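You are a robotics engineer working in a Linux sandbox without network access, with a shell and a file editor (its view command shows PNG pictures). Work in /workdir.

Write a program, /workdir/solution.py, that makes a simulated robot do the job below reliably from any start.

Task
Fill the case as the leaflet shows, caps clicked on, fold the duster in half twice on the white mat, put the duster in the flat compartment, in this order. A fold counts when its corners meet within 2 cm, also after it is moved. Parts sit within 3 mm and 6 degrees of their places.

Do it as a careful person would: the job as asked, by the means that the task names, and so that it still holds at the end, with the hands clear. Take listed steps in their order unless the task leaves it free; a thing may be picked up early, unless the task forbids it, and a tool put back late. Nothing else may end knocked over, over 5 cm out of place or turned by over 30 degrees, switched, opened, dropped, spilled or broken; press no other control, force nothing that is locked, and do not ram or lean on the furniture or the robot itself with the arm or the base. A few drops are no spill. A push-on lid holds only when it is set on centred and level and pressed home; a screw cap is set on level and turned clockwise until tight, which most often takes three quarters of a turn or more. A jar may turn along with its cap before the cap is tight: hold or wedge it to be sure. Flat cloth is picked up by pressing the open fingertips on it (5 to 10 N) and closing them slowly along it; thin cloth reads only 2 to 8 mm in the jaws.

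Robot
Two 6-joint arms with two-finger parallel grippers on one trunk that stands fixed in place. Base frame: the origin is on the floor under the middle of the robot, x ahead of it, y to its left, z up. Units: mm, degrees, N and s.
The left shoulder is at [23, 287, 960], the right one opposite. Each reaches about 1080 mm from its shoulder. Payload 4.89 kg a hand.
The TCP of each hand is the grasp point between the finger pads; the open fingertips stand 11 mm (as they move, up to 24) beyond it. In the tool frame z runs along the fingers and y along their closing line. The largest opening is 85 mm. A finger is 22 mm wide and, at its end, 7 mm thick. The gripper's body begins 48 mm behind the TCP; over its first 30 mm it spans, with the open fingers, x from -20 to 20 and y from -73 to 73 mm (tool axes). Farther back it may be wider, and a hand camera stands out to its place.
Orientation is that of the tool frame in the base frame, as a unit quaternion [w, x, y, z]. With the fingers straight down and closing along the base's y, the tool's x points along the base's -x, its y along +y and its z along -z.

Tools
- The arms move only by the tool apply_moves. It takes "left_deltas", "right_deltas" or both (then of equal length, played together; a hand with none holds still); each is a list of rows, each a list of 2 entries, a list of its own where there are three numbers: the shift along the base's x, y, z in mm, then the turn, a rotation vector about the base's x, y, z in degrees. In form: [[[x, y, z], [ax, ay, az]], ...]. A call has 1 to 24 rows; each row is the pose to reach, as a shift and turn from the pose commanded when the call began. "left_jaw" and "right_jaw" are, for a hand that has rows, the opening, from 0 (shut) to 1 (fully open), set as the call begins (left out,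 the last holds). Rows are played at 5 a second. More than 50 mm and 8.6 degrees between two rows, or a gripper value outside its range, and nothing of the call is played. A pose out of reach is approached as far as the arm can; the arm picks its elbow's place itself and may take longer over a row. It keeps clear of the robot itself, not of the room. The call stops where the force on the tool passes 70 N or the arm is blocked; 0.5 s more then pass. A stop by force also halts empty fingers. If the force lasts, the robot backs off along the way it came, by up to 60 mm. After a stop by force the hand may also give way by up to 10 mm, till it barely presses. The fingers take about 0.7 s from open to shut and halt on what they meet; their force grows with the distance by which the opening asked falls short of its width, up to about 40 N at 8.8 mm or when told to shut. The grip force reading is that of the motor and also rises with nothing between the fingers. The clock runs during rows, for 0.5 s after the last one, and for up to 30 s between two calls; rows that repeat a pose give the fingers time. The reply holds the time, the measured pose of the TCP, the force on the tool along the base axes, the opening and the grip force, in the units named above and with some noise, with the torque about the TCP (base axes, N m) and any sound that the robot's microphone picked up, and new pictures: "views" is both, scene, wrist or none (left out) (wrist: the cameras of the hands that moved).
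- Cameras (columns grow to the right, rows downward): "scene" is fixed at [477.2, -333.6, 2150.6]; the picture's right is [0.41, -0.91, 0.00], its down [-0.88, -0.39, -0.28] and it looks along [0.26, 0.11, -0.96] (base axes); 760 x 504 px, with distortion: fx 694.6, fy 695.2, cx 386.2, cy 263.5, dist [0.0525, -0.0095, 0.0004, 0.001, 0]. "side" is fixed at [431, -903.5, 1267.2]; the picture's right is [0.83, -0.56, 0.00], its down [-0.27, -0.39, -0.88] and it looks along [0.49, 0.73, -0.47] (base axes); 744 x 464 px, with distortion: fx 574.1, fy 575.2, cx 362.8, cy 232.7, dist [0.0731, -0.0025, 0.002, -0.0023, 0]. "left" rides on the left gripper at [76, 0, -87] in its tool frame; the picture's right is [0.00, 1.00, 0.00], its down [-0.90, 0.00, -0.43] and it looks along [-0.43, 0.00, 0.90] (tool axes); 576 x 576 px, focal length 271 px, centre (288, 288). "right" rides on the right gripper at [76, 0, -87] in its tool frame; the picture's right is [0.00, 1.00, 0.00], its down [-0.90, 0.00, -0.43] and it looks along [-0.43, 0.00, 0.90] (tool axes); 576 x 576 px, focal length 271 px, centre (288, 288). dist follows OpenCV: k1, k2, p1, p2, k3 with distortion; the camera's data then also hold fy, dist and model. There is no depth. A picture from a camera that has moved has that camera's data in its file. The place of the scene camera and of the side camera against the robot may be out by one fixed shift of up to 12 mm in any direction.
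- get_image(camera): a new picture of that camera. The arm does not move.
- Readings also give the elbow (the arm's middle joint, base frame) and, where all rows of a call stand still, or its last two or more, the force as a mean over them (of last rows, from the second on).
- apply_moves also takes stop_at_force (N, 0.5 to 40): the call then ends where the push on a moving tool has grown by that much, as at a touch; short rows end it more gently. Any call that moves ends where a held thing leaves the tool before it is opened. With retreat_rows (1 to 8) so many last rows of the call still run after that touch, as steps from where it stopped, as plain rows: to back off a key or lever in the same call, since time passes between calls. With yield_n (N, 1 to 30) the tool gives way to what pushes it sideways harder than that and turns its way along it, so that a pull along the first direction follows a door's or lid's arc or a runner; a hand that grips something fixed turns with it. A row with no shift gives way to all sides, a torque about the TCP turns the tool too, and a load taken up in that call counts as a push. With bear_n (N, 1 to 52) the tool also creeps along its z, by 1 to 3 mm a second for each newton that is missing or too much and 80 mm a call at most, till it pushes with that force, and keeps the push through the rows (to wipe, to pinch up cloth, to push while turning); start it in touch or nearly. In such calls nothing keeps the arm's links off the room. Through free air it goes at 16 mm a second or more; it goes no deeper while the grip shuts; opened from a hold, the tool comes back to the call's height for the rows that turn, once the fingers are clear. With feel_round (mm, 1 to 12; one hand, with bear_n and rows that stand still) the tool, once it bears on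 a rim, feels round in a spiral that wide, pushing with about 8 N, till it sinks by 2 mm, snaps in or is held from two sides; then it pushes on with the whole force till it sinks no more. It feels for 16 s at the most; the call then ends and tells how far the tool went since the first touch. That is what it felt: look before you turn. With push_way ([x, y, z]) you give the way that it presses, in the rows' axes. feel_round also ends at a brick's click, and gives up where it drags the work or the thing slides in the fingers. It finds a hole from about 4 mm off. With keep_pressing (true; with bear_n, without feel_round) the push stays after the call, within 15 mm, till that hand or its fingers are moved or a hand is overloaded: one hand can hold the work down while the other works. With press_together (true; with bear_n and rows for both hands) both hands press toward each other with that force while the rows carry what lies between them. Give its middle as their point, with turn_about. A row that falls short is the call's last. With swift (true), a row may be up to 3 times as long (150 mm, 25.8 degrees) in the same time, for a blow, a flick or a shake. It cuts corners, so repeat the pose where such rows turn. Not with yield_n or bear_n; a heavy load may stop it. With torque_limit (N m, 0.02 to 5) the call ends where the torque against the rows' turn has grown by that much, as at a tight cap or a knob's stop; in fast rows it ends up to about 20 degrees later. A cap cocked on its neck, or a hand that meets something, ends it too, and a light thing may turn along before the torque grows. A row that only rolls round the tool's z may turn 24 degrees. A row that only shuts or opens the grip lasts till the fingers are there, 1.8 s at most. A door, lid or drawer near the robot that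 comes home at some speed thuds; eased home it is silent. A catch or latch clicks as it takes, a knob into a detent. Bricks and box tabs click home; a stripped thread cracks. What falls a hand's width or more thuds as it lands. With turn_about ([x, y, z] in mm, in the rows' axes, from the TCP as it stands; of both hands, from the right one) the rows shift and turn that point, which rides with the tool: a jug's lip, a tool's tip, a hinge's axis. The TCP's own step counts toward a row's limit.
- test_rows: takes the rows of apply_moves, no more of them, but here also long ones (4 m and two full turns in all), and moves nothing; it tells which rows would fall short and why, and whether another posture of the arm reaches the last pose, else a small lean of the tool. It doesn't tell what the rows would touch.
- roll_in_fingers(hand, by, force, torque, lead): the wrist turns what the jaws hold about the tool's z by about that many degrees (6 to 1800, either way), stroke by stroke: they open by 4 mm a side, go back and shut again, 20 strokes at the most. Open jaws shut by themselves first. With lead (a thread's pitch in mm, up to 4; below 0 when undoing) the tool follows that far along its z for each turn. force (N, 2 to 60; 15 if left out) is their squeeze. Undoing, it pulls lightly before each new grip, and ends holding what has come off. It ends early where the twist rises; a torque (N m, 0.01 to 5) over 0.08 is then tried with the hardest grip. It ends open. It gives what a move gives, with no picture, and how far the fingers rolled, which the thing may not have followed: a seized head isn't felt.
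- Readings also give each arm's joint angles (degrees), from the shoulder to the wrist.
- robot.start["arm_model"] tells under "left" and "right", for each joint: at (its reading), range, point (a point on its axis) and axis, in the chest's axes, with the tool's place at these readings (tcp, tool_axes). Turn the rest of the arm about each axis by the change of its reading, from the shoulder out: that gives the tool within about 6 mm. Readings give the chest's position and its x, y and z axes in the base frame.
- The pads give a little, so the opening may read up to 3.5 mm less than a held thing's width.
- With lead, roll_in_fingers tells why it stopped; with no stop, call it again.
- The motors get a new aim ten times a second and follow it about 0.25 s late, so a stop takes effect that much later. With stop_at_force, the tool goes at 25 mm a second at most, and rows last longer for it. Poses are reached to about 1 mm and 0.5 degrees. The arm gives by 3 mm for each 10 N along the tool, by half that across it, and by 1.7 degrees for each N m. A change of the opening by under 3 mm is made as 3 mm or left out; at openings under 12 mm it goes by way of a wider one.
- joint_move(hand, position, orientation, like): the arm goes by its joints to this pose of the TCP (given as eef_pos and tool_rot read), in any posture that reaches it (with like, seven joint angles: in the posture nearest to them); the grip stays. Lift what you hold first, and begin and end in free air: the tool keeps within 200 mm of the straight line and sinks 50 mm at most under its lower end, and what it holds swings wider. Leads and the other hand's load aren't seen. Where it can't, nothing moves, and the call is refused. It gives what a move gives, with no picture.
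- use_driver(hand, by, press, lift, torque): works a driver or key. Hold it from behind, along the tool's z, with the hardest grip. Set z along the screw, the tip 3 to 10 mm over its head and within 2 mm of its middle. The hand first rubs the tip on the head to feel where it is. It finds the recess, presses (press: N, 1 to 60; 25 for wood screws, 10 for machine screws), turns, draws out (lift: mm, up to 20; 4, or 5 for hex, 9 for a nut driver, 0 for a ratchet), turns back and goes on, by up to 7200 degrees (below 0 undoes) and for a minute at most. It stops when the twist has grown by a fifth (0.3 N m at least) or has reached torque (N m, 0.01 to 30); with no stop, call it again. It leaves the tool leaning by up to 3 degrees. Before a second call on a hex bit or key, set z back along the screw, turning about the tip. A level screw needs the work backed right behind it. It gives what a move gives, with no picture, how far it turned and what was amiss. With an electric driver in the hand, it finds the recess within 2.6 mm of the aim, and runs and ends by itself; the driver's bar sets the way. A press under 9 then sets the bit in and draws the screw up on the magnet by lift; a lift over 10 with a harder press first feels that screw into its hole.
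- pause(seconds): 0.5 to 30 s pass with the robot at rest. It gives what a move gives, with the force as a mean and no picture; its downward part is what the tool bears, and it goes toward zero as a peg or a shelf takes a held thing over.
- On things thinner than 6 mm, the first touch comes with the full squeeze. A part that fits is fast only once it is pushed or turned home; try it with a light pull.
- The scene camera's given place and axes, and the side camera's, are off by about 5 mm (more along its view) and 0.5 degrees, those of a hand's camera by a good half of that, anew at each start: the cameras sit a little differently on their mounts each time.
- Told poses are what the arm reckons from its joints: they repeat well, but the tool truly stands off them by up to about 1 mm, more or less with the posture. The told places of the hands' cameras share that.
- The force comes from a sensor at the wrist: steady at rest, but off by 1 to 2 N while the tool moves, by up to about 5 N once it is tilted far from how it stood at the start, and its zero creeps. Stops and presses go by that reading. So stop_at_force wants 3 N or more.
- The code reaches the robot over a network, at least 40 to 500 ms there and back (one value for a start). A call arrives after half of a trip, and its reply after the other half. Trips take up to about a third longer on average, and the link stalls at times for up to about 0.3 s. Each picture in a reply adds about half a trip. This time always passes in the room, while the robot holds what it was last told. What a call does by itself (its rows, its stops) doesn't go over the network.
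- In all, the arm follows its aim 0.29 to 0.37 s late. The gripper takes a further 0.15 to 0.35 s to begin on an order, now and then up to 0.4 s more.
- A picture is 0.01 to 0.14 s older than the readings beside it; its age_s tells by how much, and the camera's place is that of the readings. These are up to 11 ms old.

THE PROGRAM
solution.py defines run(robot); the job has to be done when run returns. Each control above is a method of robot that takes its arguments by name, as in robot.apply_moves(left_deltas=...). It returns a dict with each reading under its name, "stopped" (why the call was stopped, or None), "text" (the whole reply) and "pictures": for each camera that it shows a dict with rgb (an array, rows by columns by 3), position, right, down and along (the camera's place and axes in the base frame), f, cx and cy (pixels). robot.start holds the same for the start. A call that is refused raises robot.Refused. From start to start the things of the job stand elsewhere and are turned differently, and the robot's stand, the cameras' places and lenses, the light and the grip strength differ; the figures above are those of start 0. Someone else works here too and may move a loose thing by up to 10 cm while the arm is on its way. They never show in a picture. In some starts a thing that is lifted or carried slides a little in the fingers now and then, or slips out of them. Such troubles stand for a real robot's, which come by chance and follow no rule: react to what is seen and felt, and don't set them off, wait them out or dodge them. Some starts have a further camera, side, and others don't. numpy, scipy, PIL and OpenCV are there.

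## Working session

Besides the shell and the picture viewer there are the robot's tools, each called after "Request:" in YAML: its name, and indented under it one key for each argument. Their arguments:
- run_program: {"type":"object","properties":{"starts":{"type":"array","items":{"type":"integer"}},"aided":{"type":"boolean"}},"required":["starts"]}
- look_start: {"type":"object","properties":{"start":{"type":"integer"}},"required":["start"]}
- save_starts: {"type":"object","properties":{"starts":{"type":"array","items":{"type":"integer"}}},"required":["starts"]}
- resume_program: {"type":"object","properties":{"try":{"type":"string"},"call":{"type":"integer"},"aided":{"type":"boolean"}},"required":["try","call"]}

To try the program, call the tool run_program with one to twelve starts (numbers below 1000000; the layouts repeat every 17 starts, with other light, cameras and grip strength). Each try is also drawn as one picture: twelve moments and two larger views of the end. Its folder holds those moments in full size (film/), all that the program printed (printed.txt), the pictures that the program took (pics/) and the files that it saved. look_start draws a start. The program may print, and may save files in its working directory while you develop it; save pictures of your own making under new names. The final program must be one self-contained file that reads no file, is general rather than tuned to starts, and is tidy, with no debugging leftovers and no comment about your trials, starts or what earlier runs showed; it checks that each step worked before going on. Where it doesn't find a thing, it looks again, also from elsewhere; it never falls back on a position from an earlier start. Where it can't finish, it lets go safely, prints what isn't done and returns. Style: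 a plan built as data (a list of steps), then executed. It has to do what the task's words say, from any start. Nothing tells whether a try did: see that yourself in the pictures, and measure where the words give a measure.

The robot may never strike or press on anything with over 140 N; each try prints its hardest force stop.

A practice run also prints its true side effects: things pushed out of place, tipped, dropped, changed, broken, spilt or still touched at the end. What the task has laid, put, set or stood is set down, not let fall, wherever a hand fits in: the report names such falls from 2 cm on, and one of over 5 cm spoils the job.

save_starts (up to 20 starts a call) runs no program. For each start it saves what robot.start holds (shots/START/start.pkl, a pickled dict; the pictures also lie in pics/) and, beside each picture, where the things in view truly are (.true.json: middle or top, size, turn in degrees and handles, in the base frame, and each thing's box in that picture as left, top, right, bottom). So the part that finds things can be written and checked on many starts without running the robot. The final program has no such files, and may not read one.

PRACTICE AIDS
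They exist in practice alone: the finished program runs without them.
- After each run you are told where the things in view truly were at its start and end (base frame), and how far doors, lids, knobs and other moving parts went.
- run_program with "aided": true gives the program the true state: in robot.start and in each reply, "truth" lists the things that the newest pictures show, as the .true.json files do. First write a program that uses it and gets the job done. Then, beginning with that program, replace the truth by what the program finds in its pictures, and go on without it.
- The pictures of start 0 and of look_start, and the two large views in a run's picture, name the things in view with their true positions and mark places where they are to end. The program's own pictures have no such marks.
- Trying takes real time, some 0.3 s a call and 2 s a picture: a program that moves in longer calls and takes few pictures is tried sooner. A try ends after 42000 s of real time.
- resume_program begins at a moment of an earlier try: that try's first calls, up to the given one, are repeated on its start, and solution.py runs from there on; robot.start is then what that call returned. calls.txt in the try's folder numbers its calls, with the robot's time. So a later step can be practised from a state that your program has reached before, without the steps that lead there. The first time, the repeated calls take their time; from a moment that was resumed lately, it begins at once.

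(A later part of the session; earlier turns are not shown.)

```bash
cd /workdir && cat src/f_outline.py src/g_duster.py src/z_plan.py
```

```text
# ---------------------------------------------------------------- the duster's outline

SIDE = 270.0  # side of the duster


def purple_mask(plan):
    rgb = cv2.GaussianBlur(plan.rgb, (0, 0), 0.8)
    grey = rgb.min(-1)
    white = np.median(rgb[plan.seen & (grey >= np.percentile(grey[plan.seen], 93))], axis=0)
    r, g, b = np.moveaxis(rgb * (200 / np.maximum(white, 1)), -1, 0)
    mask = (((r + b) / 2 - g) > 0.16 * (g + 25)) & (r > 0.97 * g) & (b > 1.08 * g) & (r < 1.25 * b)
    return cv2.morphologyEx((mask & plan.seen).astype(np.uint8), cv2.MORPH_CLOSE, np.ones((3, 3)))


def fit_line(points):
    """A point on the line through the points, and its direction from the first to the last."""
    middle = points.mean(0)
    along = np.linalg.svd(points - middle, full_matrices=False)[2][0]
    return middle, along * np.sign(along @ (points[-1] - points[0]))


def meet(first, second):
    return first[0] + first[1] * cross2(second[0] - first[0], second[1]) / (cross2(first[1], second[1]) + 1e-9)


@dataclass
class Tip:
    """A place where the outline comes to a point."""
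    index: int
    place: np.ndarray
    inward: np.ndarray
    angle: float
    legs: list  # how far the outline runs straight from here, counter-clockwise and clockwise
    room: float  # how far inwards the cloth is smooth
    shade: float  # how much darker the ground is beside it, which tells of thickness

    @property
    def score(self):
        """How much this looks like one of the duster's own corners, lying free."""
        return float((0.1 + 0.9 * ramp(self.room, 8, 32)) * (0.1 + 0.9 * ramp(abs(self.angle - 88), 30, 10))
                     * (0.15 + 0.85 * ramp(self.shade, 0.2, 0.05)) * ramp(min(self.legs), 8, 28))


class Outline:
    """The duster's silhouette on the table, counter-clockwise in steps of 1 mm."""

    def __init__(self, plan):
        self.plan = plan
        contours, _ = cv2.findContours(purple_mask(plan), cv2.RETR_EXTERNAL, cv2.CHAIN_APPROX_NONE)
        largest = max(contours, key=cv2.contourArea, default=None)
        if largest is None or cv2.contourArea(largest) * plan.scale ** 2 < 2500:
            raise Trouble("the duster is not in view")
        self.hidden = cv2.dilate((~plan.seen).astype(np.uint8), np.ones((7, 7)))
        self.whole = not self.hidden[largest[:, 0, 1], largest[:, 0, 0]].any()
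        points = plan.place(largest[:, 0])
        if cross2(points, np.roll(points, -1, 0)).sum() < 0:
            points = points[::-1]
        points = np.mean([np.roll(points, k, 0) for k in (-2, -1, 0, 1, 2)], axis=0)
        loop = np.vstack([points, points[:1]])
        run = np.concatenate([[0], np.cumsum(np.linalg.norm(np.diff(loop, axis=0), axis=1))])
        self.points = np.column_stack([np.interp(np.arange(0, run[-1]), run, loop[:, k]) for k in (0, 1)])
        moments = cv2.moments(self.points.astype(np.float32))
        self.cover = moments["m00"] / SIDE ** 2
        self.middle = vec(moments["m10"], moments["m01"]) / moments["m00"]
        self.light = np.log(cv2.GaussianBlur(plan.rgb.sum(-1), (0, 0), 1.2) + 10)
        self.slope = np.hypot(cv2.Sobel(self.light, -1, 1, 0), cv2.Sobel(self.light, -1, 0, 1)) / 8
        ahead, behind = (np.roll(self.points, k, 0) - self.points for k in (-13, 13))
        angles = np.degrees(np.arctan2(cross2(ahead, behind), (ahead * behind).sum(1))) % 360
        lowest = np.min([np.roll(angles, k) for k in range(-12, 13)], axis=0)
        self.tips = [self.tip(int(i)) for i in np.flatnonzero((angles == lowest) & (angles < 140))
                     if not self.sample(self.hidden, self.points[i])]

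    def sample(self, image, places):
        cells = np.clip(self.plan.cell(places).round().astype(int), 0, np.array(image.shape[::-1]) - 1)
        return image[cells[..., 1], cells[..., 0]]

    def point(self, index):
        return self.points[index % len(self.points)]

    def straight(self, index, way):
        """How far the outline runs straight from an index on, and the line that it starts along."""
        for length in range(16, 130, 4):
            points = self.point(index + way * np.arange(4, length + 5))
            middle, along = fit_line(points)
            if np.abs(cross2(along, points - middle)).max() > 1.2 + length / 100:
                break
        return length, fit_line(self.point(index + way * np.arange(4, min(length, 36) + 1)))

    def tip(self, index):
        legs, lines = zip(*(self.straight(index, way) for way in (1, -1)))
        ahead, behind = (along for _, along in lines)
        angle = (bearing(behind) - bearing(ahead)) % 360
        inward, place = heading(bearing(ahead) + angle / 2), meet(*lines)
        if norm(place - self.point(index)) > 7:
            place = self.point(index)
        a, b = np.mgrid[0:60:1.5, 0:60:1.5]
        inside = place + inward * 6.5 + a[..., None] * ahead + b[..., None] * behind
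        creases = ((inside - place) @ inward)[self.sample(self.slope, inside) > 0.022]
        shades = []
        for along, side in ((ahead, -90), (behind, 90)):
            edge, out = place + np.arange(6, 26)[:, None] * along, heading(bearing(along) + side)
            shades.append(abs(np.mean(self.sample(self.light, edge + out * 18)
                                      - self.sample(self.light, edge + out * 4.5))))
        return Tip(index, place, inward, angle, list(legs), np.sort(np.r_[creases, [70] * 3])[2], min(shades))

    def bulge(self, first, last):
        """How far the outline between two indices strays from the straight line."""
        points = self.point(np.arange(first, first + (last - first) % len(self.points) + 1))
        return float(np.abs(cross2(unit(points[-1] - points[0]), points - points[0])).max())

    def edges(self):
        """(likelihood, first tip, last tip) for what may be whole edges of the duster, counter-clockwise."""
        found = []
        for first, last in itertools.permutations(self.tips, 2):
            chord = last.place - first.place
            askew = max(abs(wrap(bearing(tip.inward) - bearing(chord) - angle))
                        for tip, angle in ((first, 45), (last, 135)))
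            fit = (ramp(norm(chord) / SIDE, 0.82, 0.97) * ramp(norm(chord) / SIDE, 1.08, 1.03) * ramp(askew, 40, 10)
                   * ramp(self.bulge(first.index, last.index), 50, 10))
            found.append((fit * np.sqrt((0.25 + first.score) * (0.25 + last.score)), first, last))
        return [edge for edge in found if edge[0] > 0.15]

    def farthest(self, place):
        return self.tip(int(np.linalg.norm(self.points - place, axis=1).argmax()))

    def neighbour(self, held, least):
        """The tip that is most likely to share an edge with a corner that is held at a place, or None."""
        return max((tip for tip in self.tips if 0.78 < norm(tip.place - held) / SIDE < 1.0 and tip.score >= least
                    and 15 < abs(wrap(bearing(held - tip.place) - bearing(tip.inward))) < 75),
                   key=lambda tip: tip.score, default=None)

    def flank(self, held):
        """Where to pin the cloth, and from which way, to get hold of it to one side of the diagonal from `held`."""
        tail = self.farthest(held)
        axis, flanks = unit(tail.place - held), []
        for way in (1, -1):
            indices = tail.index + way * np.arange(200)
            inside = np.linalg.norm(self.point(indices) - held, axis=1) < min(norm(tail.place - held) - 45, 290)
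            index = indices[inside.argmax()]
            flanks.append((way * cross2(axis, self.point(index) - held), index))
        (narrow, _), (_, index) = sorted(flanks)
        inward = heading(bearing(self.point(index + 14) - self.point(index - 14)) + 90)
        doubled = narrow < 18  # both edges then lie on this side, and only the upper one is wanted
        return self.point(index) + inward * (54 if doubled else 29), inward

    def corners(self):
        """The corners of the four-sided shape that fits the outline, counter-clockwise from the near right."""
        box = cv2.boxPoints(cv2.minAreaRect(self.points.astype(np.float32))).astype(float)
        box = np.array(sorted(box, key=lambda corner: bearing(corner - self.middle)))
        marks = [int(np.linalg.norm(self.points - corner, axis=1).argmin()) for corner in box]
        sides = []
        for first, last in zip(marks, np.roll(marks, -1)):
            length = max((last - first) % len(self.points), 20)
            sides.append(fit_line(self.point(first + np.arange(length // 10, length - length // 10))))
        return np.array([meet(sides[i - 1], sides[i]) for i in range(4)])

    def is_flat(self):
        corners = self.corners()
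        sides = np.linalg.norm(corners - np.roll(corners, 1, 0), axis=1)
        gaps = [np.linalg.norm(self.points - corner, axis=1).min() for corner in corners]
        return self.whole and self.cover > 0.94 and sides.min() > 0.94 * SIDE and max(gaps) < 16


# ---------------------------------------------------------------- handling the duster

SIDES = {LEFT: 1, RIGHT: -1}
OPEN = 44.0  # opening of the jaws when they are set on the cloth
PLY = 0.65  # thickness of one layer under a fingertip
SWINGS = (0, 12, -12, 24, -24)  # by how much the jaws may close askew on a corner
TRAIL = 45.0  # bearing along which the duster is trailed over the mat


class Duster:
    """Spreads, folds and moves the duster."""

    def __init__(self, rig, bench):
        self.rig, self.bench = rig, bench
        self.mat = None
        self.floor = TABLE + 2
        self.holding = set()

    # ---- looking

    def sight_mat(self, middle, distance, yaw):
        self.rig.travel({LEFT: self.rig.viewpoint(LEFT, at(middle, self.floor), distance, yaw)}, LEVEL + 30, dwell=1)
        view = self.rig.view(LEFT)
        return view, mat_edges(view, middle)

    def locate_mat(self):
        """Find the mat, and by its edges how the left hand's camera sits."""
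        rig = self.rig
        rig.travel({RIGHT: PARKED[RIGHT]}, LEVEL + 30)
        beside = self.bench.case.middle + (0, 300)
        guesses = [find_mat(rig.view("scene"), *WORKSPACE, 6), beside, beside + (0, 150), beside - (120, 0)]
        for guess in (guess for guess in guesses if guess is not None):
            middle = find_mat(self.sight_mat(guess, 480, 0)[0], guess, 380, 3)
            if middle is None:
                continue
            sightings = [self.sight_mat(middle, *pose) for pose in ((400, -65), (330, 65), (390, 0))]
            if all(len(edges) > 15 for _, edges in sightings):
                mount, pose, misfit = fit_mount(sightings, mat_errors, [*middle, 0])
                if misfit < 2.5:
                    rig.mounts[LEFT], self.mat = mount, pose[:2]
                    return
        raise Trouble("the mat was not found")

    def look(self, hand=LEFT, target=None, distance=390, height=1):
        """The duster's outline from above a place, for edges that lie `height` above the mat."""
        rig = self.rig
        target = at(self.mat if target is None else target, self.floor)
        if hand == LEFT:
            goals = {LEFT: rig.viewpoint(LEFT, target, distance, 0), RIGHT: PARKED[RIGHT]}
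        else:
            goals = {RIGHT: rig.viewpoint(RIGHT, target, distance, rig.arms[RIGHT].radial(target))}
        rig.travel(goals, LEVEL, jaw=JAW_MAX, dwell=1)
        return Outline(Plan(rig.view(hand), target, 340, self.floor + height))

    # ---- holding

    def tips(self, hand):
        return self.rig.position(hand) + self.rig.rotation(hand).apply(UP) * TIP

    def yaw(self, hand):
        return bearing(self.rig.rotation(hand).apply(vec(0, 1, 0))) - 90

    def holds(self, hands):
        return all(self.rig.gap(hand) > 0.45 for hand in hands)

    def stance(self, spot, rotation, gap, height):
        """The pose that has the lowest edges of the fingertips round a spot, at a height above the mat."""
        width = rotation.apply(vec(1, 0, 0))
        low = width * (-11 * np.clip(width[2] / 0.15, -1, 1))
        return at(spot, self.floor + height) - low - rotation.apply(UP) * fingertips(gap), rotation

    def grip_rotation(self, hand, spot, closing, then_turn=0.0, swings=(0,)):
        """(cost, rotation) for closing the hand along a direction at a spot; no rotation if it cannot be done."""
        arm, options = self.rig.arms[hand], [(200, 0, None)]
        for side, swing, lean in itertools.product((90, -90), swings, range(-36, 37, 4)):
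            position, rotation = self.stance(spot, tool(bearing(closing) + side + swing, lean), OPEN, 0)
            twist = arm.twist(position, rotation)
            if arm.slack(position, rotation) > 12 and abs(twist) < 160:
                room = self.bench.clearance(position, rotation, OPEN, spot)
                cost = (abs(swing) + abs(lean) + abs(twist) / 20 + max(abs(twist + then_turn) - 135, 0)
                        + 10 * max(12 - room, 0) + 200 * (room < 2))
                options.append((cost, len(options), rotation))
        return min(options)[::2]

    def bear(self, poses, force, **options):
        """Slide each hand to its pose while it presses on the mat."""
        self.rig.move({hand: [(at(position, self.rig.position(hand)[2]), rotation)]
                       for hand, (position, rotation) in poses.items()}, bear_n=force, push_way=DOWN, **options)

    def load(self, hand, inward):
        """The moment about the fingertips that tips the hand along a direction, and the force that it bears."""
        force = self.rig.force(hand)
        moment = 1000 * np.array(self.rig.reading[hand + "_torque"]) - np.cross(
            self.tips(hand) - self.rig.position(hand), force)
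        return vec(moment @ at(heading(bearing(inward) + 90), 0), force[2])

    def scoop(self, hand, pin, inward, plies, spare=0.0, **freedom):
        """Pin the cloth with one finger and push its rim up with the other; returns whether it is held.

        The hand is tipped until both fingers bear alike, and then so that the outer one is `spare` off the mat.
        """
        rig, rise = self.rig, plies * PLY
        _, upright = self.grip_rotation(hand, pin - inward * OPEN / 2, inward, **freedom)
        if upright is None:
            return False
        closing = unit(upright.apply(vec(0, 1, 0))[:2])
        inward = closing * np.sign(closing @ inward)

        def stance(gap, height=0.0):
            tipped = Rotation.from_rotvec(at(heading(bearing(inward) - 90), 0) * np.arctan(rise / (max(gap, 14) + 7)))
            return self.stance(pin - inward * gap / 2, tipped * upright, gap, height)

        if rig.travel({hand: stance(OPEN, 40)}, LEVEL - 30, jaw=OPEN):
            return False
        rig.go(hand, *stance(OPEN, rise + 4), step=22, dwell=2)
        idle = self.load(hand, inward)
        for _ in range(4):
            self.bear({hand: stance(OPEN)}, 10, dwell=2)
            moment, force = self.load(hand, inward) - idle
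            outer = np.clip(moment / max(force, 1) / (OPEN / 2 + 3.5), -1, 1)
            if abs(outer) < 0.4:
                break
            rise = max(rise - 0.9 * outer, 0)
        rise -= spare
        for gap in (36, 28, 20, 12, 0):
            self.bear({hand: stance(gap)}, 10, jaw=gap, dwell=1)
        self.holding.add(hand)
        return self.holds([hand])

    def pinch(self, spots, closing):
        """Pinch up a pleat at each hand's spot; returns whether all hold it."""
        rotations = {hand: self.grip_rotation(hand, spot, closing)[1] for hand, spot in spots.items()}
        if None in rotations.values():
            return False
        stances = lambda height: {hand: self.stance(spots[hand], rotations[hand], OPEN, height) for hand in spots}
        self.rig.travel(stances(40), LEVEL - 30, jaw=OPEN)
        self.rig.move({hand: [pose] for hand, pose in stances(2).items()}, step=22)
        self.bear(stances(0), 8, dwell=2)
        self.bear(stances(0), 8, dwell=1, jaw=0)
        self.holding.update(spots)
        return self.holds(spots)

    def carry(self, paths, **options):
        """Move the fingertips along paths of (point, rotation); returns whether the cloth stayed in."""
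        poses = {hand: [] for hand in paths}
        for hand, path in paths.items():
            for point, rotation in path:
                rotation = self.rig.arms[hand].eased(point + UP * TIP, rotation, 25)
                poses[hand].append((point - rotation.apply(UP) * TIP, rotation))
        self.rig.move(poses, **options)
        return self.holds(paths)

    def brush(self, ways, length, height):
        """Let go of the cloth's rim and brush it down, each hand along its way."""
        self.rig.stay(ways, jaw=24, dwell=1)
        self.carry({hand: [(at(self.tips(hand)[:2] + way * run, self.floor + height), self.rig.rotation(hand))
                           for run in (2, length)] for hand, way in ways.items()}, step=12)

    def let_go(self, hands=HANDS, opening=24):
        hands = [hand for hand in hands if hand in self.holding]
        if hands:
            self.rig.stay(hands, jaw=opening, dwell=1)
            self.rig.shift(hands, UP * 60, step=30)
            self.holding.difference_update(hands)

    # ---- spreading

    def take_corner(self, hand, tip, then_turn=0.0):
        return self.scoop(hand, tip.place + tip.inward * 28, tip.inward, 1, then_turn=then_turn, swings=SWINGS)

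    def trail(self):
        """Hang the duster from the left hand and lay it out across the mat, keeping hold."""
        tail, rotation = self.mat + (-160, -150), tool(TRAIL - 90)
        lift = [(at(self.tips(LEFT), self.floor + 170), tool(self.yaw(LEFT))),
                (at(tail + heading(TRAIL) * 30, self.floor + 400), rotation)]
        lay = [(at(tail, self.floor + 365), rotation), (at(tail + heading(TRAIL) * 375, self.floor + 14), rotation)]
        return self.carry({LEFT: lift}, dwell=2) and self.carry({LEFT: lay}, step=36)

    def drape(self, turns, width, drop, way, end):
        """Hang the duster from both hands and lay it down, away from the robot (way 1) or towards it (-1).

        Each hand turns as given. They end round the point `end`, at most `width` apart; the cloth hangs `drop` down.
        """
        now, yaws = {hand: self.tips(hand) for hand in HANDS}, {}
        for hand in HANDS:
            radial = self.rig.arms[hand].radial(self.mat)
            first = wrap(self.yaw(hand) - radial)
            yaws[hand] = radial + vec(first, np.clip(first + turns[hand], -145, 145))
        swing, span = wrap(bearing(now[LEFT] - now[RIGHT]) - 90), norm(now[LEFT] - now[RIGHT])

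        def follow(stations, **options):
            return self.carry({hand: [(centre + at(heading(90 + swing * (1 - done)) * SIDES[hand] * apart / 2, 0),
                                       tool(np.interp(done, (0, 1), yaws[hand]))) for centre, apart, done in stations]
                               for hand in HANDS}, **options)

        raised = at((now[LEFT] + now[RIGHT]) / 2, self.floor + 130)
        start = at(end[:2] - (way * (drop + 15), 0), self.floor + drop + 25)
        if not follow([(raised + (start - raised) * f, min(span, width - 40) - 20, f) for f in (0, 1 / 3, 2 / 3, 1)]):
            return False
        follow([(start, width, 1)], stop_at_force=4)
        span = norm(self.tips(LEFT) - self.tips(RIGHT)) - 9
        return self.holds(HANDS) and follow([(start + (way * 12, 0, -25), span, 1), (end - (way * 20, 0, 0), span, 1),
                                             (end, span, 1)], step=34)

    def lay_flat(self, turns):
        """Lay the duster out from two corners; then open the jaws away from it and brush the corners down."""
        if not self.drape(turns, SIDE - 8, SIDE - 20, -1, at(self.mat + (-135, -8), self.floor + 4)):
            return
        ways = {hand: heading(180 - 45 * SIDES[hand]) for hand in HANDS}
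        self.rig.stay(HANDS, bear_n=4, push_way=DOWN, dwell=1)
        for gap in (12, 24):
            self.bear({hand: (self.rig.position(hand) + at(way * 6, 0), None) for hand, way in ways.items()},
                      4, jaw=gap, dwell=1)
        self.brush(ways, 40, 4)

    @staticmethod
    def corner_turn(hand, edge, inward, side):
        """How far a hand that holds a corner has to turn for `lay_flat`.

        `edge` runs from the right hand to the left; `inward` is the bearing at which the cloth leaves the fingers,
        and `side` is 1 where it lies to the left of the edge, else -1.
        """
        along = bearing(-SIDES[hand] * edge)
        return wrap(90 - bearing(edge)) - SIDES[hand] * (45 + 90 * side) - wrap(inward - along)

    def open_by_edge(self, outline):
        """Lay the duster out from both ends of one of its edges; returns whether there was one to take."""
        options = [(150, 0, None, None)]
        for (likely, *ends), side in itertools.product(outline.edges(), (1, -1)):
            tips = dict(zip((RIGHT, LEFT), ends[::side]))
            edge = tips[LEFT].place - tips[RIGHT].place
            swing = abs(wrap(bearing(edge) - 90))
            turns = {hand: self.corner_turn(hand, edge, bearing(tip.inward), side) for hand, tip in tips.items()}
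            if swing < 115:
                effort = sum(self.grip_rotation(hand, tip.place, tip.inward, turns[hand], SWINGS)[0]
                             for hand, tip in tips.items())
                options.append((effort + swing / 8 - 40 * np.log(likely), len(options), tips, turns))
        _, _, tips, turns = min(options)
        if tips and all(self.take_corner(hand, tips[hand], turns[hand]) for hand in HANDS):
            self.lay_flat(turns)
        return bool(tips)

    def open_by_corner(self, tip):
        """Lay the duster out from one tip and, if that is a corner, from the next corner too.

        Returns where the tip was left if it was none: the point farthest from there then is a corner.
        """
        if not (self.take_corner(LEFT, tip) and self.trail()):
            return None
        held, facing, own_side = self.tips(LEFT)[:2], TRAIL + 180, None
        outline = self.look(RIGHT, held - heading(TRAIL) * 230, 330)
        tail = outline.farthest(held).place
        if norm(tail - held) < 1.14 * SIDE:
            return held
        corner = outline.neighbour(held, 0.3)
        if not corner:
            pin, inward = outline.flank(held)
            swing = wrap(90 - bearing(held - pin))
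            if not (self.scoop(RIGHT, pin, inward, 1, then_turn=swing, swings=SWINGS)
                    and self.drape(dict.fromkeys(HANDS, swing), norm(held - pin) + 30, 215, 1,
                                   at(self.mat + (65, 25), self.floor + 40))):
                return None
            self.let_go([RIGHT], OPEN)
            own_side = -np.sign(cross2(held - tail, inward))
            held, facing = self.tips(LEFT)[:2], facing + swing
            corner = self.look(RIGHT, self.mat + (-70, 0), 330).neighbour(held, 0.0)
        if corner:
            edge = held - corner.place
            side = np.sign(cross2(edge, corner.inward))
            turns = {LEFT: self.corner_turn(LEFT, edge, facing, own_side or side),
                     RIGHT: self.corner_turn(RIGHT, edge, bearing(corner.inward), side)}
            if self.take_corner(RIGHT, corner, turns[RIGHT]):
                self.lay_flat(turns)
        return None

    def spread(self):
        """Work the duster flat on the mat."""
        dropped, tries = None, 0
        for _ in range(ROUNDS):
            outline = self.look()
            if outline.is_flat():
                return
            if outline.cover > 0.65 and tries < 2 and self.open_by_edge(outline):
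                dropped, tries = None, tries + 1
            else:
                tip = max(outline.tips, key=lambda tip: tip.score) if dropped is None else outline.farthest(dropped)
                dropped, tries = self.open_by_corner(tip), 0
            self.let_go()
        raise Trouble("the duster could not be spread out")

    # ---- folding

    def halve(self):
        """Lift the duster by its middle line, so that the halves hang together, and lay it down."""
        corners = Outline(Plan(self.rig.view(LEFT), self.mat, 340, self.floor + 1)).corners()
        a, b, c, d = min((np.roll(corners, k, 0) for k in range(4)),
                         key=lambda q: abs(wrap(bearing(q[2] + q[3] - q[0] - q[1]) - 75)))
        spine = (c + d - a - b) / 2
        reach = norm(spine) / 2 - 20
        spots = {hand: (a + b + c + d) / 4 + unit(spine) * side * reach for hand, side in SIDES.items()}
        if self.pinch(spots, unit(b + c - a - d)):
            drop, end = SIDE / 2 - OPEN / 2, self.mat + (-105, -10)
            held = {hand: self.rig.rotation(hand) for hand in HANDS}

            def path(hand, stations):
                return [(at(end + (ahead, SIDES[hand] * (reach - 1)), self.floor + height),
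                         turn("z", 90 - bearing(spine)) * held[hand]) for ahead, height in stations]

            self.carry({hand: [(at(self.tips(hand), self.floor + drop + 15), held[hand])] for hand in HANDS},
                       step=30, dwell=2)
            self.carry({hand: path(hand, [(drop + 40, drop + 15)]) for hand in HANDS}, step=30, dwell=2)
            self.carry({hand: path(hand, [(drop + 20, drop + 6), (20, 6), (0, 6)]) for hand in HANDS}, step=30)
        self.let_go()

    def quarter(self):
        """Fold the right end of the halved duster over onto its left end."""
        a, b, c, d = self.look(target=self.mat + (-60, -10), distance=340, height=5).corners()
        depth = 36
        first, last = heading(bearing(b - a) + 90), heading(bearing(c - d) + 90)
        if self.scoop(LEFT, b + (a - b) * 0.4 + first * depth, first, 2):
            start, end = self.tips(LEFT)[:2], c + (d - c) * 0.4 - last * (depth + 1)
            swing, yaw = wrap(bearing(last) - bearing(first)), self.yaw(LEFT)
            arc = ((0.03, 17), (0.2, 65), (0.45, 89), (0.7, 74), (0.9, 37), (1, 8))
            if self.carry({LEFT: [(at(start + (end - start) * f, self.floor + height), tool(yaw + swing * f))
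                                  for f, height in arc]}, step=30):
                self.brush({LEFT: last}, 55, 8)
        self.let_go()

    def stow(self):
        """Draw the folded duster by its second spine into the compartment."""
        a, b, c, d = self.look(target=self.mat + (-60, 55), distance=260, height=5).corners()
        inward = heading(bearing(b - a) + 90)
        if self.scoop(LEFT, (a + b) / 2 + inward * 34, inward, 4, 0.8):
            case = self.bench.case
            home, way = case.place(COMPARTMENT), heading(case.yaw - 90)
            held, rotation = tool(self.yaw(LEFT)), tool(self.yaw(LEFT) + wrap(bearing(-way) - bearing(inward)))
            self.carry({LEFT: [(at(self.tips(LEFT)[:2] - inward * 10, self.floor + 15), held),
                               (at(home - way * 150, self.floor + 45), rotation)]}, step=20)
            self.carry({LEFT: [(at(home + way * 5, self.floor + 45), rotation),
                               (at(home + way * 40, BED + 10), rotation)]}, step=20)
        self.let_go(opening=14)
        self.look(target=self.bench.case.place(COMPARTMENT), distance=260, height=8)


ROUNDS = 6


# ---------------------------------------------------------------- the job

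PLAN = [
    ("find the case", "bench", "locate_case"),
    ("find the parts", "bench", "survey"),
    ("put the tube in", "bench", "seat", "tube"),
    ("put the bottle in", "bench", "seat", "bottle"),
    ("put the blower in", "bench", "seat", "blower"),
    ("put the blue eyepiece in", "bench", "seat", "blue eyepiece"),
    ("put the yellow eyepiece in", "bench", "seat", "yellow eyepiece"),
    ("put the red eyepiece in", "bench", "seat", "red eyepiece"),
    ("cap the bottle", "bench", "cap", "teal cap", "bottle"),
    ("cap the tube", "bench", "cap", "green cap", "tube"),
    ("cap the blue eyepiece", "bench", "cap", "white cap", "blue eyepiece"),
    ("cap the yellow eyepiece", "bench", "cap", "white cap", "yellow eyepiece"),
    ("cap the red eyepiece", "bench", "cap", "white cap", "red eyepiece"),
]


def run(robot):
    rig = Rig(robot)
    bench = Bench(rig)
    workers = {"bench": bench}
    for index, (_, worker, action, *arguments) in enumerate(PLAN):
        try:
            getattr(workers[worker], action)(*arguments)
        except (Trouble, robot.Refused) as trouble:
            print(f"Stopped, since {trouble}. Not done:", "; ".join(step[0] for step in PLAN[index:]))
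            break
    else:
        print("Done.")
    if bench.carried:
        bench.put_back()
    rig.travel(PARKED, LEVEL + 100)
```

```bash
cd /workdir && cat src/c_set.py src/d_vision.py
```

```text
# ---------------------------------------------------------------- the set and its case

@dataclass
class Kind:
    """One sort of part. All are round and stand upright; heights count from the foot."""
    radius: float
    height: float
    grip: float  # height of the finger pads' hold; 0 is as low as the table allows
    marks: list  # rings that give it away: (colours, height, inner and outer radius, share that will do)
    edges: list  # circles that show sharply: (height, radius, degrees to each side of the camera)
    count: int = 1


def eyepiece(colour):
    marks = [(colour, 62, 11.5, 14.5, 1), ("lens", 61, 0, 8, 0.9), (f"{colour} lens dark", 44, 13, 17, 0.8)]
    return Kind(18.5, 62, 46, marks, [(62, 14.9, 180), (62, 11.1, 180)])


def cap(colour, radius, count=1):
    marks = [(colour, 14, 0, radius / 2, 1), (colour, 14, radius - 4, radius - 1.5, 1),
             ("table", 7, radius + 6, radius + 10, 0.9), (f"not {colour}", 7, radius + 4, radius + 8, 1)]
    return Kind(radius, 14, 0, marks, [(14, radius - 0.1, 180)], count)


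KINDS = {
    "blower": Kind(22.5, 102, 42, [("orange", 18, 10, 16, 1), ("orange", 43, 15, 22, 1), ("orange", 66, 11, 17, 1)],
                   [(71.5, 5.5, 80)]),
    "red eyepiece": eyepiece("red"),
    "yellow eyepiece": eyepiece("yellow"),
    "blue eyepiece": eyepiece("blue"),
    "tube": Kind(19.5, 78, 56, [("yellow white", 78, 16.5, 19, 1), ("yellow", 78, 16.5, 19, 0.6),
                                ("table teal white", 76, 0, 11, 0.9)], [(78, 19.1, 180), (78, 15.9, 180)]),
    "bottle": Kind(13, 80, 48, [("white", 80, 0, 7.5, 1), ("not white", 80, 10, 15, 0.35), ("teal", 30, 0, 15, 0.3),
                                ("teal white", 25, 0, 11, 0.9), ("teal white", 55, 0, 11, 0.9),
                                ("table teal", 52, 10, 12.5, 0.5), ("not white", 10, 17, 23, 0.75)],
                   [(80, 8, 180), (65, 8.2, 70), (44, 12.7, 70)]),
    "green cap": cap("green", 22.5),
    "white cap": cap("white", 19, 3),
    "teal cap": cap("teal", 11),
}
BULB = (43.0, vec(22.8, 22.8, 35.6))  # the blower's bulb: height of its middle, and its half axes
TABLE = 740.0
WALL = TABLE + 24  # top of the case
RIM = TABLE + 22  # top of the block with the holes
BED = TABLE + 5  # floor of the holes and of the compartment
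MAT = 336.0
CASE = vec(324, 198)
PITCH = 62.0
# Places in the case's own axes: from its middle towards the holes, and to the left of that.
DOTS = {"red": vec(34.5, PITCH), "yellow": vec(34.5, 0), "blue": vec(34.5, -PITCH)}
HOLES = {"red eyepiece": vec(60.5, PITCH), "yellow eyepiece": vec(60.5, 0), "blue eyepiece": vec(60.5, -PITCH),
         "blower": vec(125.5, PITCH), "bottle": vec(125.5, 0), "tube": vec(125.5, -PITCH)}
OVERLAP = 11.0  # how far a cap reaches down over its part
COMPARTMENT = vec(-65.5, 0)


class Case:
    def __init__(self, middle, yaw):
        self.middle, self.yaw = np.asarray(middle, float), float(yaw)

    @classmethod
    def through(cls, dots):
        """The case whose dots lie at the given places."""
        names = [name for name in DOTS if name in dots]
        case = cls((0, 0), wrap(bearing(dots[names[0]] - dots[names[-1]]) - 90))
        return cls(np.mean([dots[name] - case.place(DOTS[name]) for name in names], axis=0), case.yaw)

    def place(self, local):
        local = np.asarray(local, float)
        return self.middle + local[..., :1] * heading(self.yaw) + local[..., 1:] * heading(self.yaw + 90)

    def local(self, places):
        return (np.asarray(places, float)[..., :2] - self.middle) @ np.column_stack(
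            [heading(self.yaw), heading(self.yaw + 90)])


# ---------------------------------------------------------------- finding things

def colours(view):
    """Soft masks of the colours that tell the things apart."""
    blurred = cv2.GaussianBlur(view.rgb.astype(np.float32) / 255, (0, 0), 0.5)
    hue, sat, value = np.moveaxis(cv2.cvtColor(blurred, cv2.COLOR_RGB2HSV), -1, 0)

    def hued(middle, half, least):
        return (ramp(np.abs(wrap(hue - middle)), half + 5, half) * ramp(sat, least - 0.1, least)
                * ramp(value, 0.08, 0.16))

    teal = hued(182, 16, 0.3)
    table = cv2.blur(teal * value, (121, 121)) / (cv2.blur(teal, (121, 121)) + 1e-3) + 1e-3
    light = ramp(value / table, 1.12, 1.35)
    grey = ramp(sat, 0.28, 0.16)
    return {"red": hued(351, 16, 0.3), "orange": hued(18, 6, 0.55), "yellow": hued(48, 14, 0.3),
            "green": hued(131, 16, 0.35), "blue": hued(223, 12, 0.35), "lens": hued(233, 11, 0.25),
            "teal": teal * light, "table": teal * (1 - light), "grey": grey,
            "white": grey * ramp(value, 0.35, 0.5), "dark": ramp(value, 0.45, 0.3) * ramp(sat, 0.55, 0.4),
            "purple": hued(268, 20, 0.25)}


def mask_of(masks, names):
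    """The mask of any of the named colours, or after "not" of none of them."""
    mask = np.minimum(sum(masks[name] for name in names.split() if name != "not"), 1)
    return 1 - mask if names.startswith("not") else mask


def oblong_mean(plan, mask, inner, outer):
    """For each cell, the mean of a mask between two rectangles (half sizes in mm) round it."""
    sizes = [2 * np.round(np.broadcast_to(half, 2) / plan.scale).astype(int) + 1 for half in (inner, outer)]
    small, large = (cv2.boxFilter(plan.of(mask), -1, size.tolist(), normalize=False,
                                  borderType=cv2.BORDER_CONSTANT) for size in sizes)
    return (large - small) / (sizes[1].prod() - sizes[0].prod())


def find_mat(view, middle, half, scale):
    """The middle of the white mat, or None."""
    masks, plan = colours(view), Plan(view, middle, half, TABLE + 2, scale)
    score = (oblong_mean(plan, mask_of(masks, "white purple"), 0, MAT / 2 - 2)
             * oblong_mean(plan, mask_of(masks, "table teal"), MAT / 2, MAT / 2 + 20)
             * ramp(oblong_mean(plan, masks["purple"], 0, MAT / 2), 0.01, 0.04))
    found = plan.peaks(score, 0.25, MAT, 1)
    return found[0][1] if found else None


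def guess_case(view, middle, half):
    """Places where the case may lie, the likeliest first."""
    masks, plan = colours(view), Plan(view, middle, half, RIM, 6)
    score = (oblong_mean(plan, mask_of(masks, "grey dark"), 0, CASE / 2 - 10)
             * oblong_mean(plan, mask_of(masks, "table teal"), CASE / 2, CASE / 2 + 30))
    return [place for _, place in plan.peaks(score, 0.15, 200, 3)]


def find_dots(view, middle, half):
    """Pixels of the case's coloured dots within `half` mm of a place; two of the three will do."""
    masks, plan = colours(view), Plan(view, middle, half, RIM)
    around = plan.ring_mean(masks["grey"], 7, 9)
    whole = plan.ring_mean(view.free, 0, 7) > 0.99
    spots = {name: plan.peaks(plan.ring_mean(masks[name], 0, 4) * around * whole, 0.3, 10, 4) for name in DOTS}
    best = (0, {})
    for names in [tuple(DOTS), *itertools.combinations(DOTS, 2)]:
        for chosen in itertools.product(*(spots[name] for name in names)):
            places = {name: place for name, (_, place) in zip(names, chosen)}
            case = Case.through(places)
            if abs(case.yaw) < 60 and all(norm(case.place(DOTS[n]) - places[n]) < 3 for n in names):
                best = max(best, (sum(score for score, _ in chosen), places), key=lambda b: b[0])
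    pixels = {}
    for name, place in best[1].items():
        close = Plan(view, place, 8, RIM, 0.25)
        chroma = np.ptp(close.rgb, axis=-1)
        moments = cv2.moments(ramp(chroma, 0.3 * chroma.max(), 0.7 * chroma.max()))
        cell = vec(moments["m10"], moments["m01"]) / moments["m00"]
        pixels[name] = view.project(at(close.place(cell), RIM))
    return pixels


def case_from(view, dots):
    return Case.through({name: view.on_plane(pixel, RIM)[:2] for name, pixel in dots.items()})


def mat_edges(view, middle):
    """(outward bearing, pixel) for points on the edges of the mat that lies about the given place."""
    masks, found = colours(view), []
    images = (masks["white"], mask_of(masks, "table teal"), view.rgb[..., 0].astype(np.float32))
    depths = np.arange(-45, 45, 0.5)
    for angle, along in itertools.product((0, 90, 180, 270), range(-135, 136, 15)):
        places = middle + (MAT / 2 + depths[:, None]) * heading(angle) + along * heading(angle + 90)
        pixels = view.project(np.column_stack([places, np.full(len(places), TABLE + 2)]))
        white, table, red = (view.sample(pixels, image) * view.sees(pixels) for image in images)
        step = [white[i - 18:i - 6].mean() * table[i + 6:i + 18].mean() for i in range(18, len(depths) - 18)]
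        if max(step) > 0.6:
            i = 18 + int(np.mean(np.flatnonzero(step > 0.9 * max(step))))
            share = ramp(red[i - 12:i + 12], red[i + 12:i + 18].mean(), red[i - 18:i - 12].mean())
            found.append((angle, pixels[int(round(i - 12.5 + share.sum()))]))
    return found


def fit_mount(sightings, errors, first):
    """How a hand camera truly sits, a thing's measures and the misfit, from (view, marks) at several poses."""
    def misfit(x):
        for view, _ in sightings:
            view.correct(x[:6])
        return np.concatenate([x[:3] / 3, x[3:6] / 0.3] + [errors(*sighting, x[6:]) for sighting in sightings])

    fit = least_squares(misfit, np.r_[np.zeros(6), first], loss="soft_l1", f_scale=2)
    return fit.x[:6], fit.x[6:], float(np.sqrt(np.mean(fit.fun ** 2)))


def dot_errors(view, dots, pose):
    case = Case(pose[:2], pose[2])
    return np.ravel([view.project(at(case.place(DOTS[name]), RIM)) - pixel for name, pixel in dots.items()]) / 0.25


def mat_errors(view, edges, pose):
    angles, pixels = (np.array(column, float) for column in zip(*edges))
    places = view.on_plane(pixels, TABLE + 2)[:, :2] - pose[:2]
    return (places * heading(angles + pose[2]).T).sum(1) - MAT / 2


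def likeness(view, masks, name, foot, half):
    """A ground plan, how much each of its cells looks like the part's foot, and where that can be told."""
    score, seen = 1.0, True
    for names, height, inner, outer, enough in KINDS[name].marks:
        if foot[2] > TABLE and (names == "table" or names.startswith("not")):
            continue
        plan = Plan(view, foot, half, foot[2] + height, 2.0)
        shown = plan.ring_mean(view.free, inner, outer)
        share = plan.ring_mean(mask_of(masks, names), inner, outer) / np.maximum(shown, 0.1)
        score = score * ramp(share, 0, enough)
        seen = seen & (shown > (0.5 if outer > KINDS[name].radius else 0.9))
    return plan, score * seen, seen


def envelope(name, foot):
    """Points round a standing part."""
    kind = KINDS[name]
    ring = (kind.radius + 2) * heading(np.arange(0, 360, 30)).T
    return np.array([foot + at(point, z) for point in ring for z in (0, min(kind.height, 82))])


def edge_lines(name, foot, eye):
    """The lines along which a part shows sharp edges to a camera at `eye`."""
    lines = []
    for height, radius, half in KINDS[name].edges:
        angles = bearing(eye - foot) + np.linspace(-half, half, int(half / 3))
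        lines.append(foot + np.column_stack([radius * heading(angles).T, np.full(len(angles), height)]))
    if name == "blower":
        middle, axes = foot + UP * BULB[0], BULB[1]
        sight = (eye - middle) / axes
        across = unit(np.cross(sight, vec(0.3, 1, 0)))
        circle = heading(np.linspace(0, 360, 90)).T @ np.array([across, np.cross(unit(sight), across)])
        lines.append(middle + axes * (sight / norm(sight) ** 2 + circle * np.sqrt(1 - norm(sight) ** -2)))
    return lines


def fit_part(view, name, foot):
    """The place of a part to a fraction of a millimetre, from its edges and a rough place."""
    image = cv2.GaussianBlur(view.rgb.astype(np.float32), (0, 0), 0.7)
    for step, count in ((0.8, 8), (0.2, 5)):
        lines = edge_lines(name, foot, view.position)
        tangents = np.vstack([np.gradient(view.project(line), axis=0) for line in lines])
        normals = 0.7 * tangents[:, ::-1] * (1, -1) / np.linalg.norm(tangents, axis=1, keepdims=True)
        shifts = step * np.array([(i, j, 0) for i in range(-count, count + 1) for j in range(-count, count + 1)])
        pixels = view.project(np.vstack(lines) + shifts[:, None])
        contrast = np.linalg.norm(view.sample(pixels + normals, image) - view.sample(pixels - normals, image), axis=2)
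        foot = foot + shifts[np.sqrt(contrast).mean(1).argmax()]
    return foot[:2]
```

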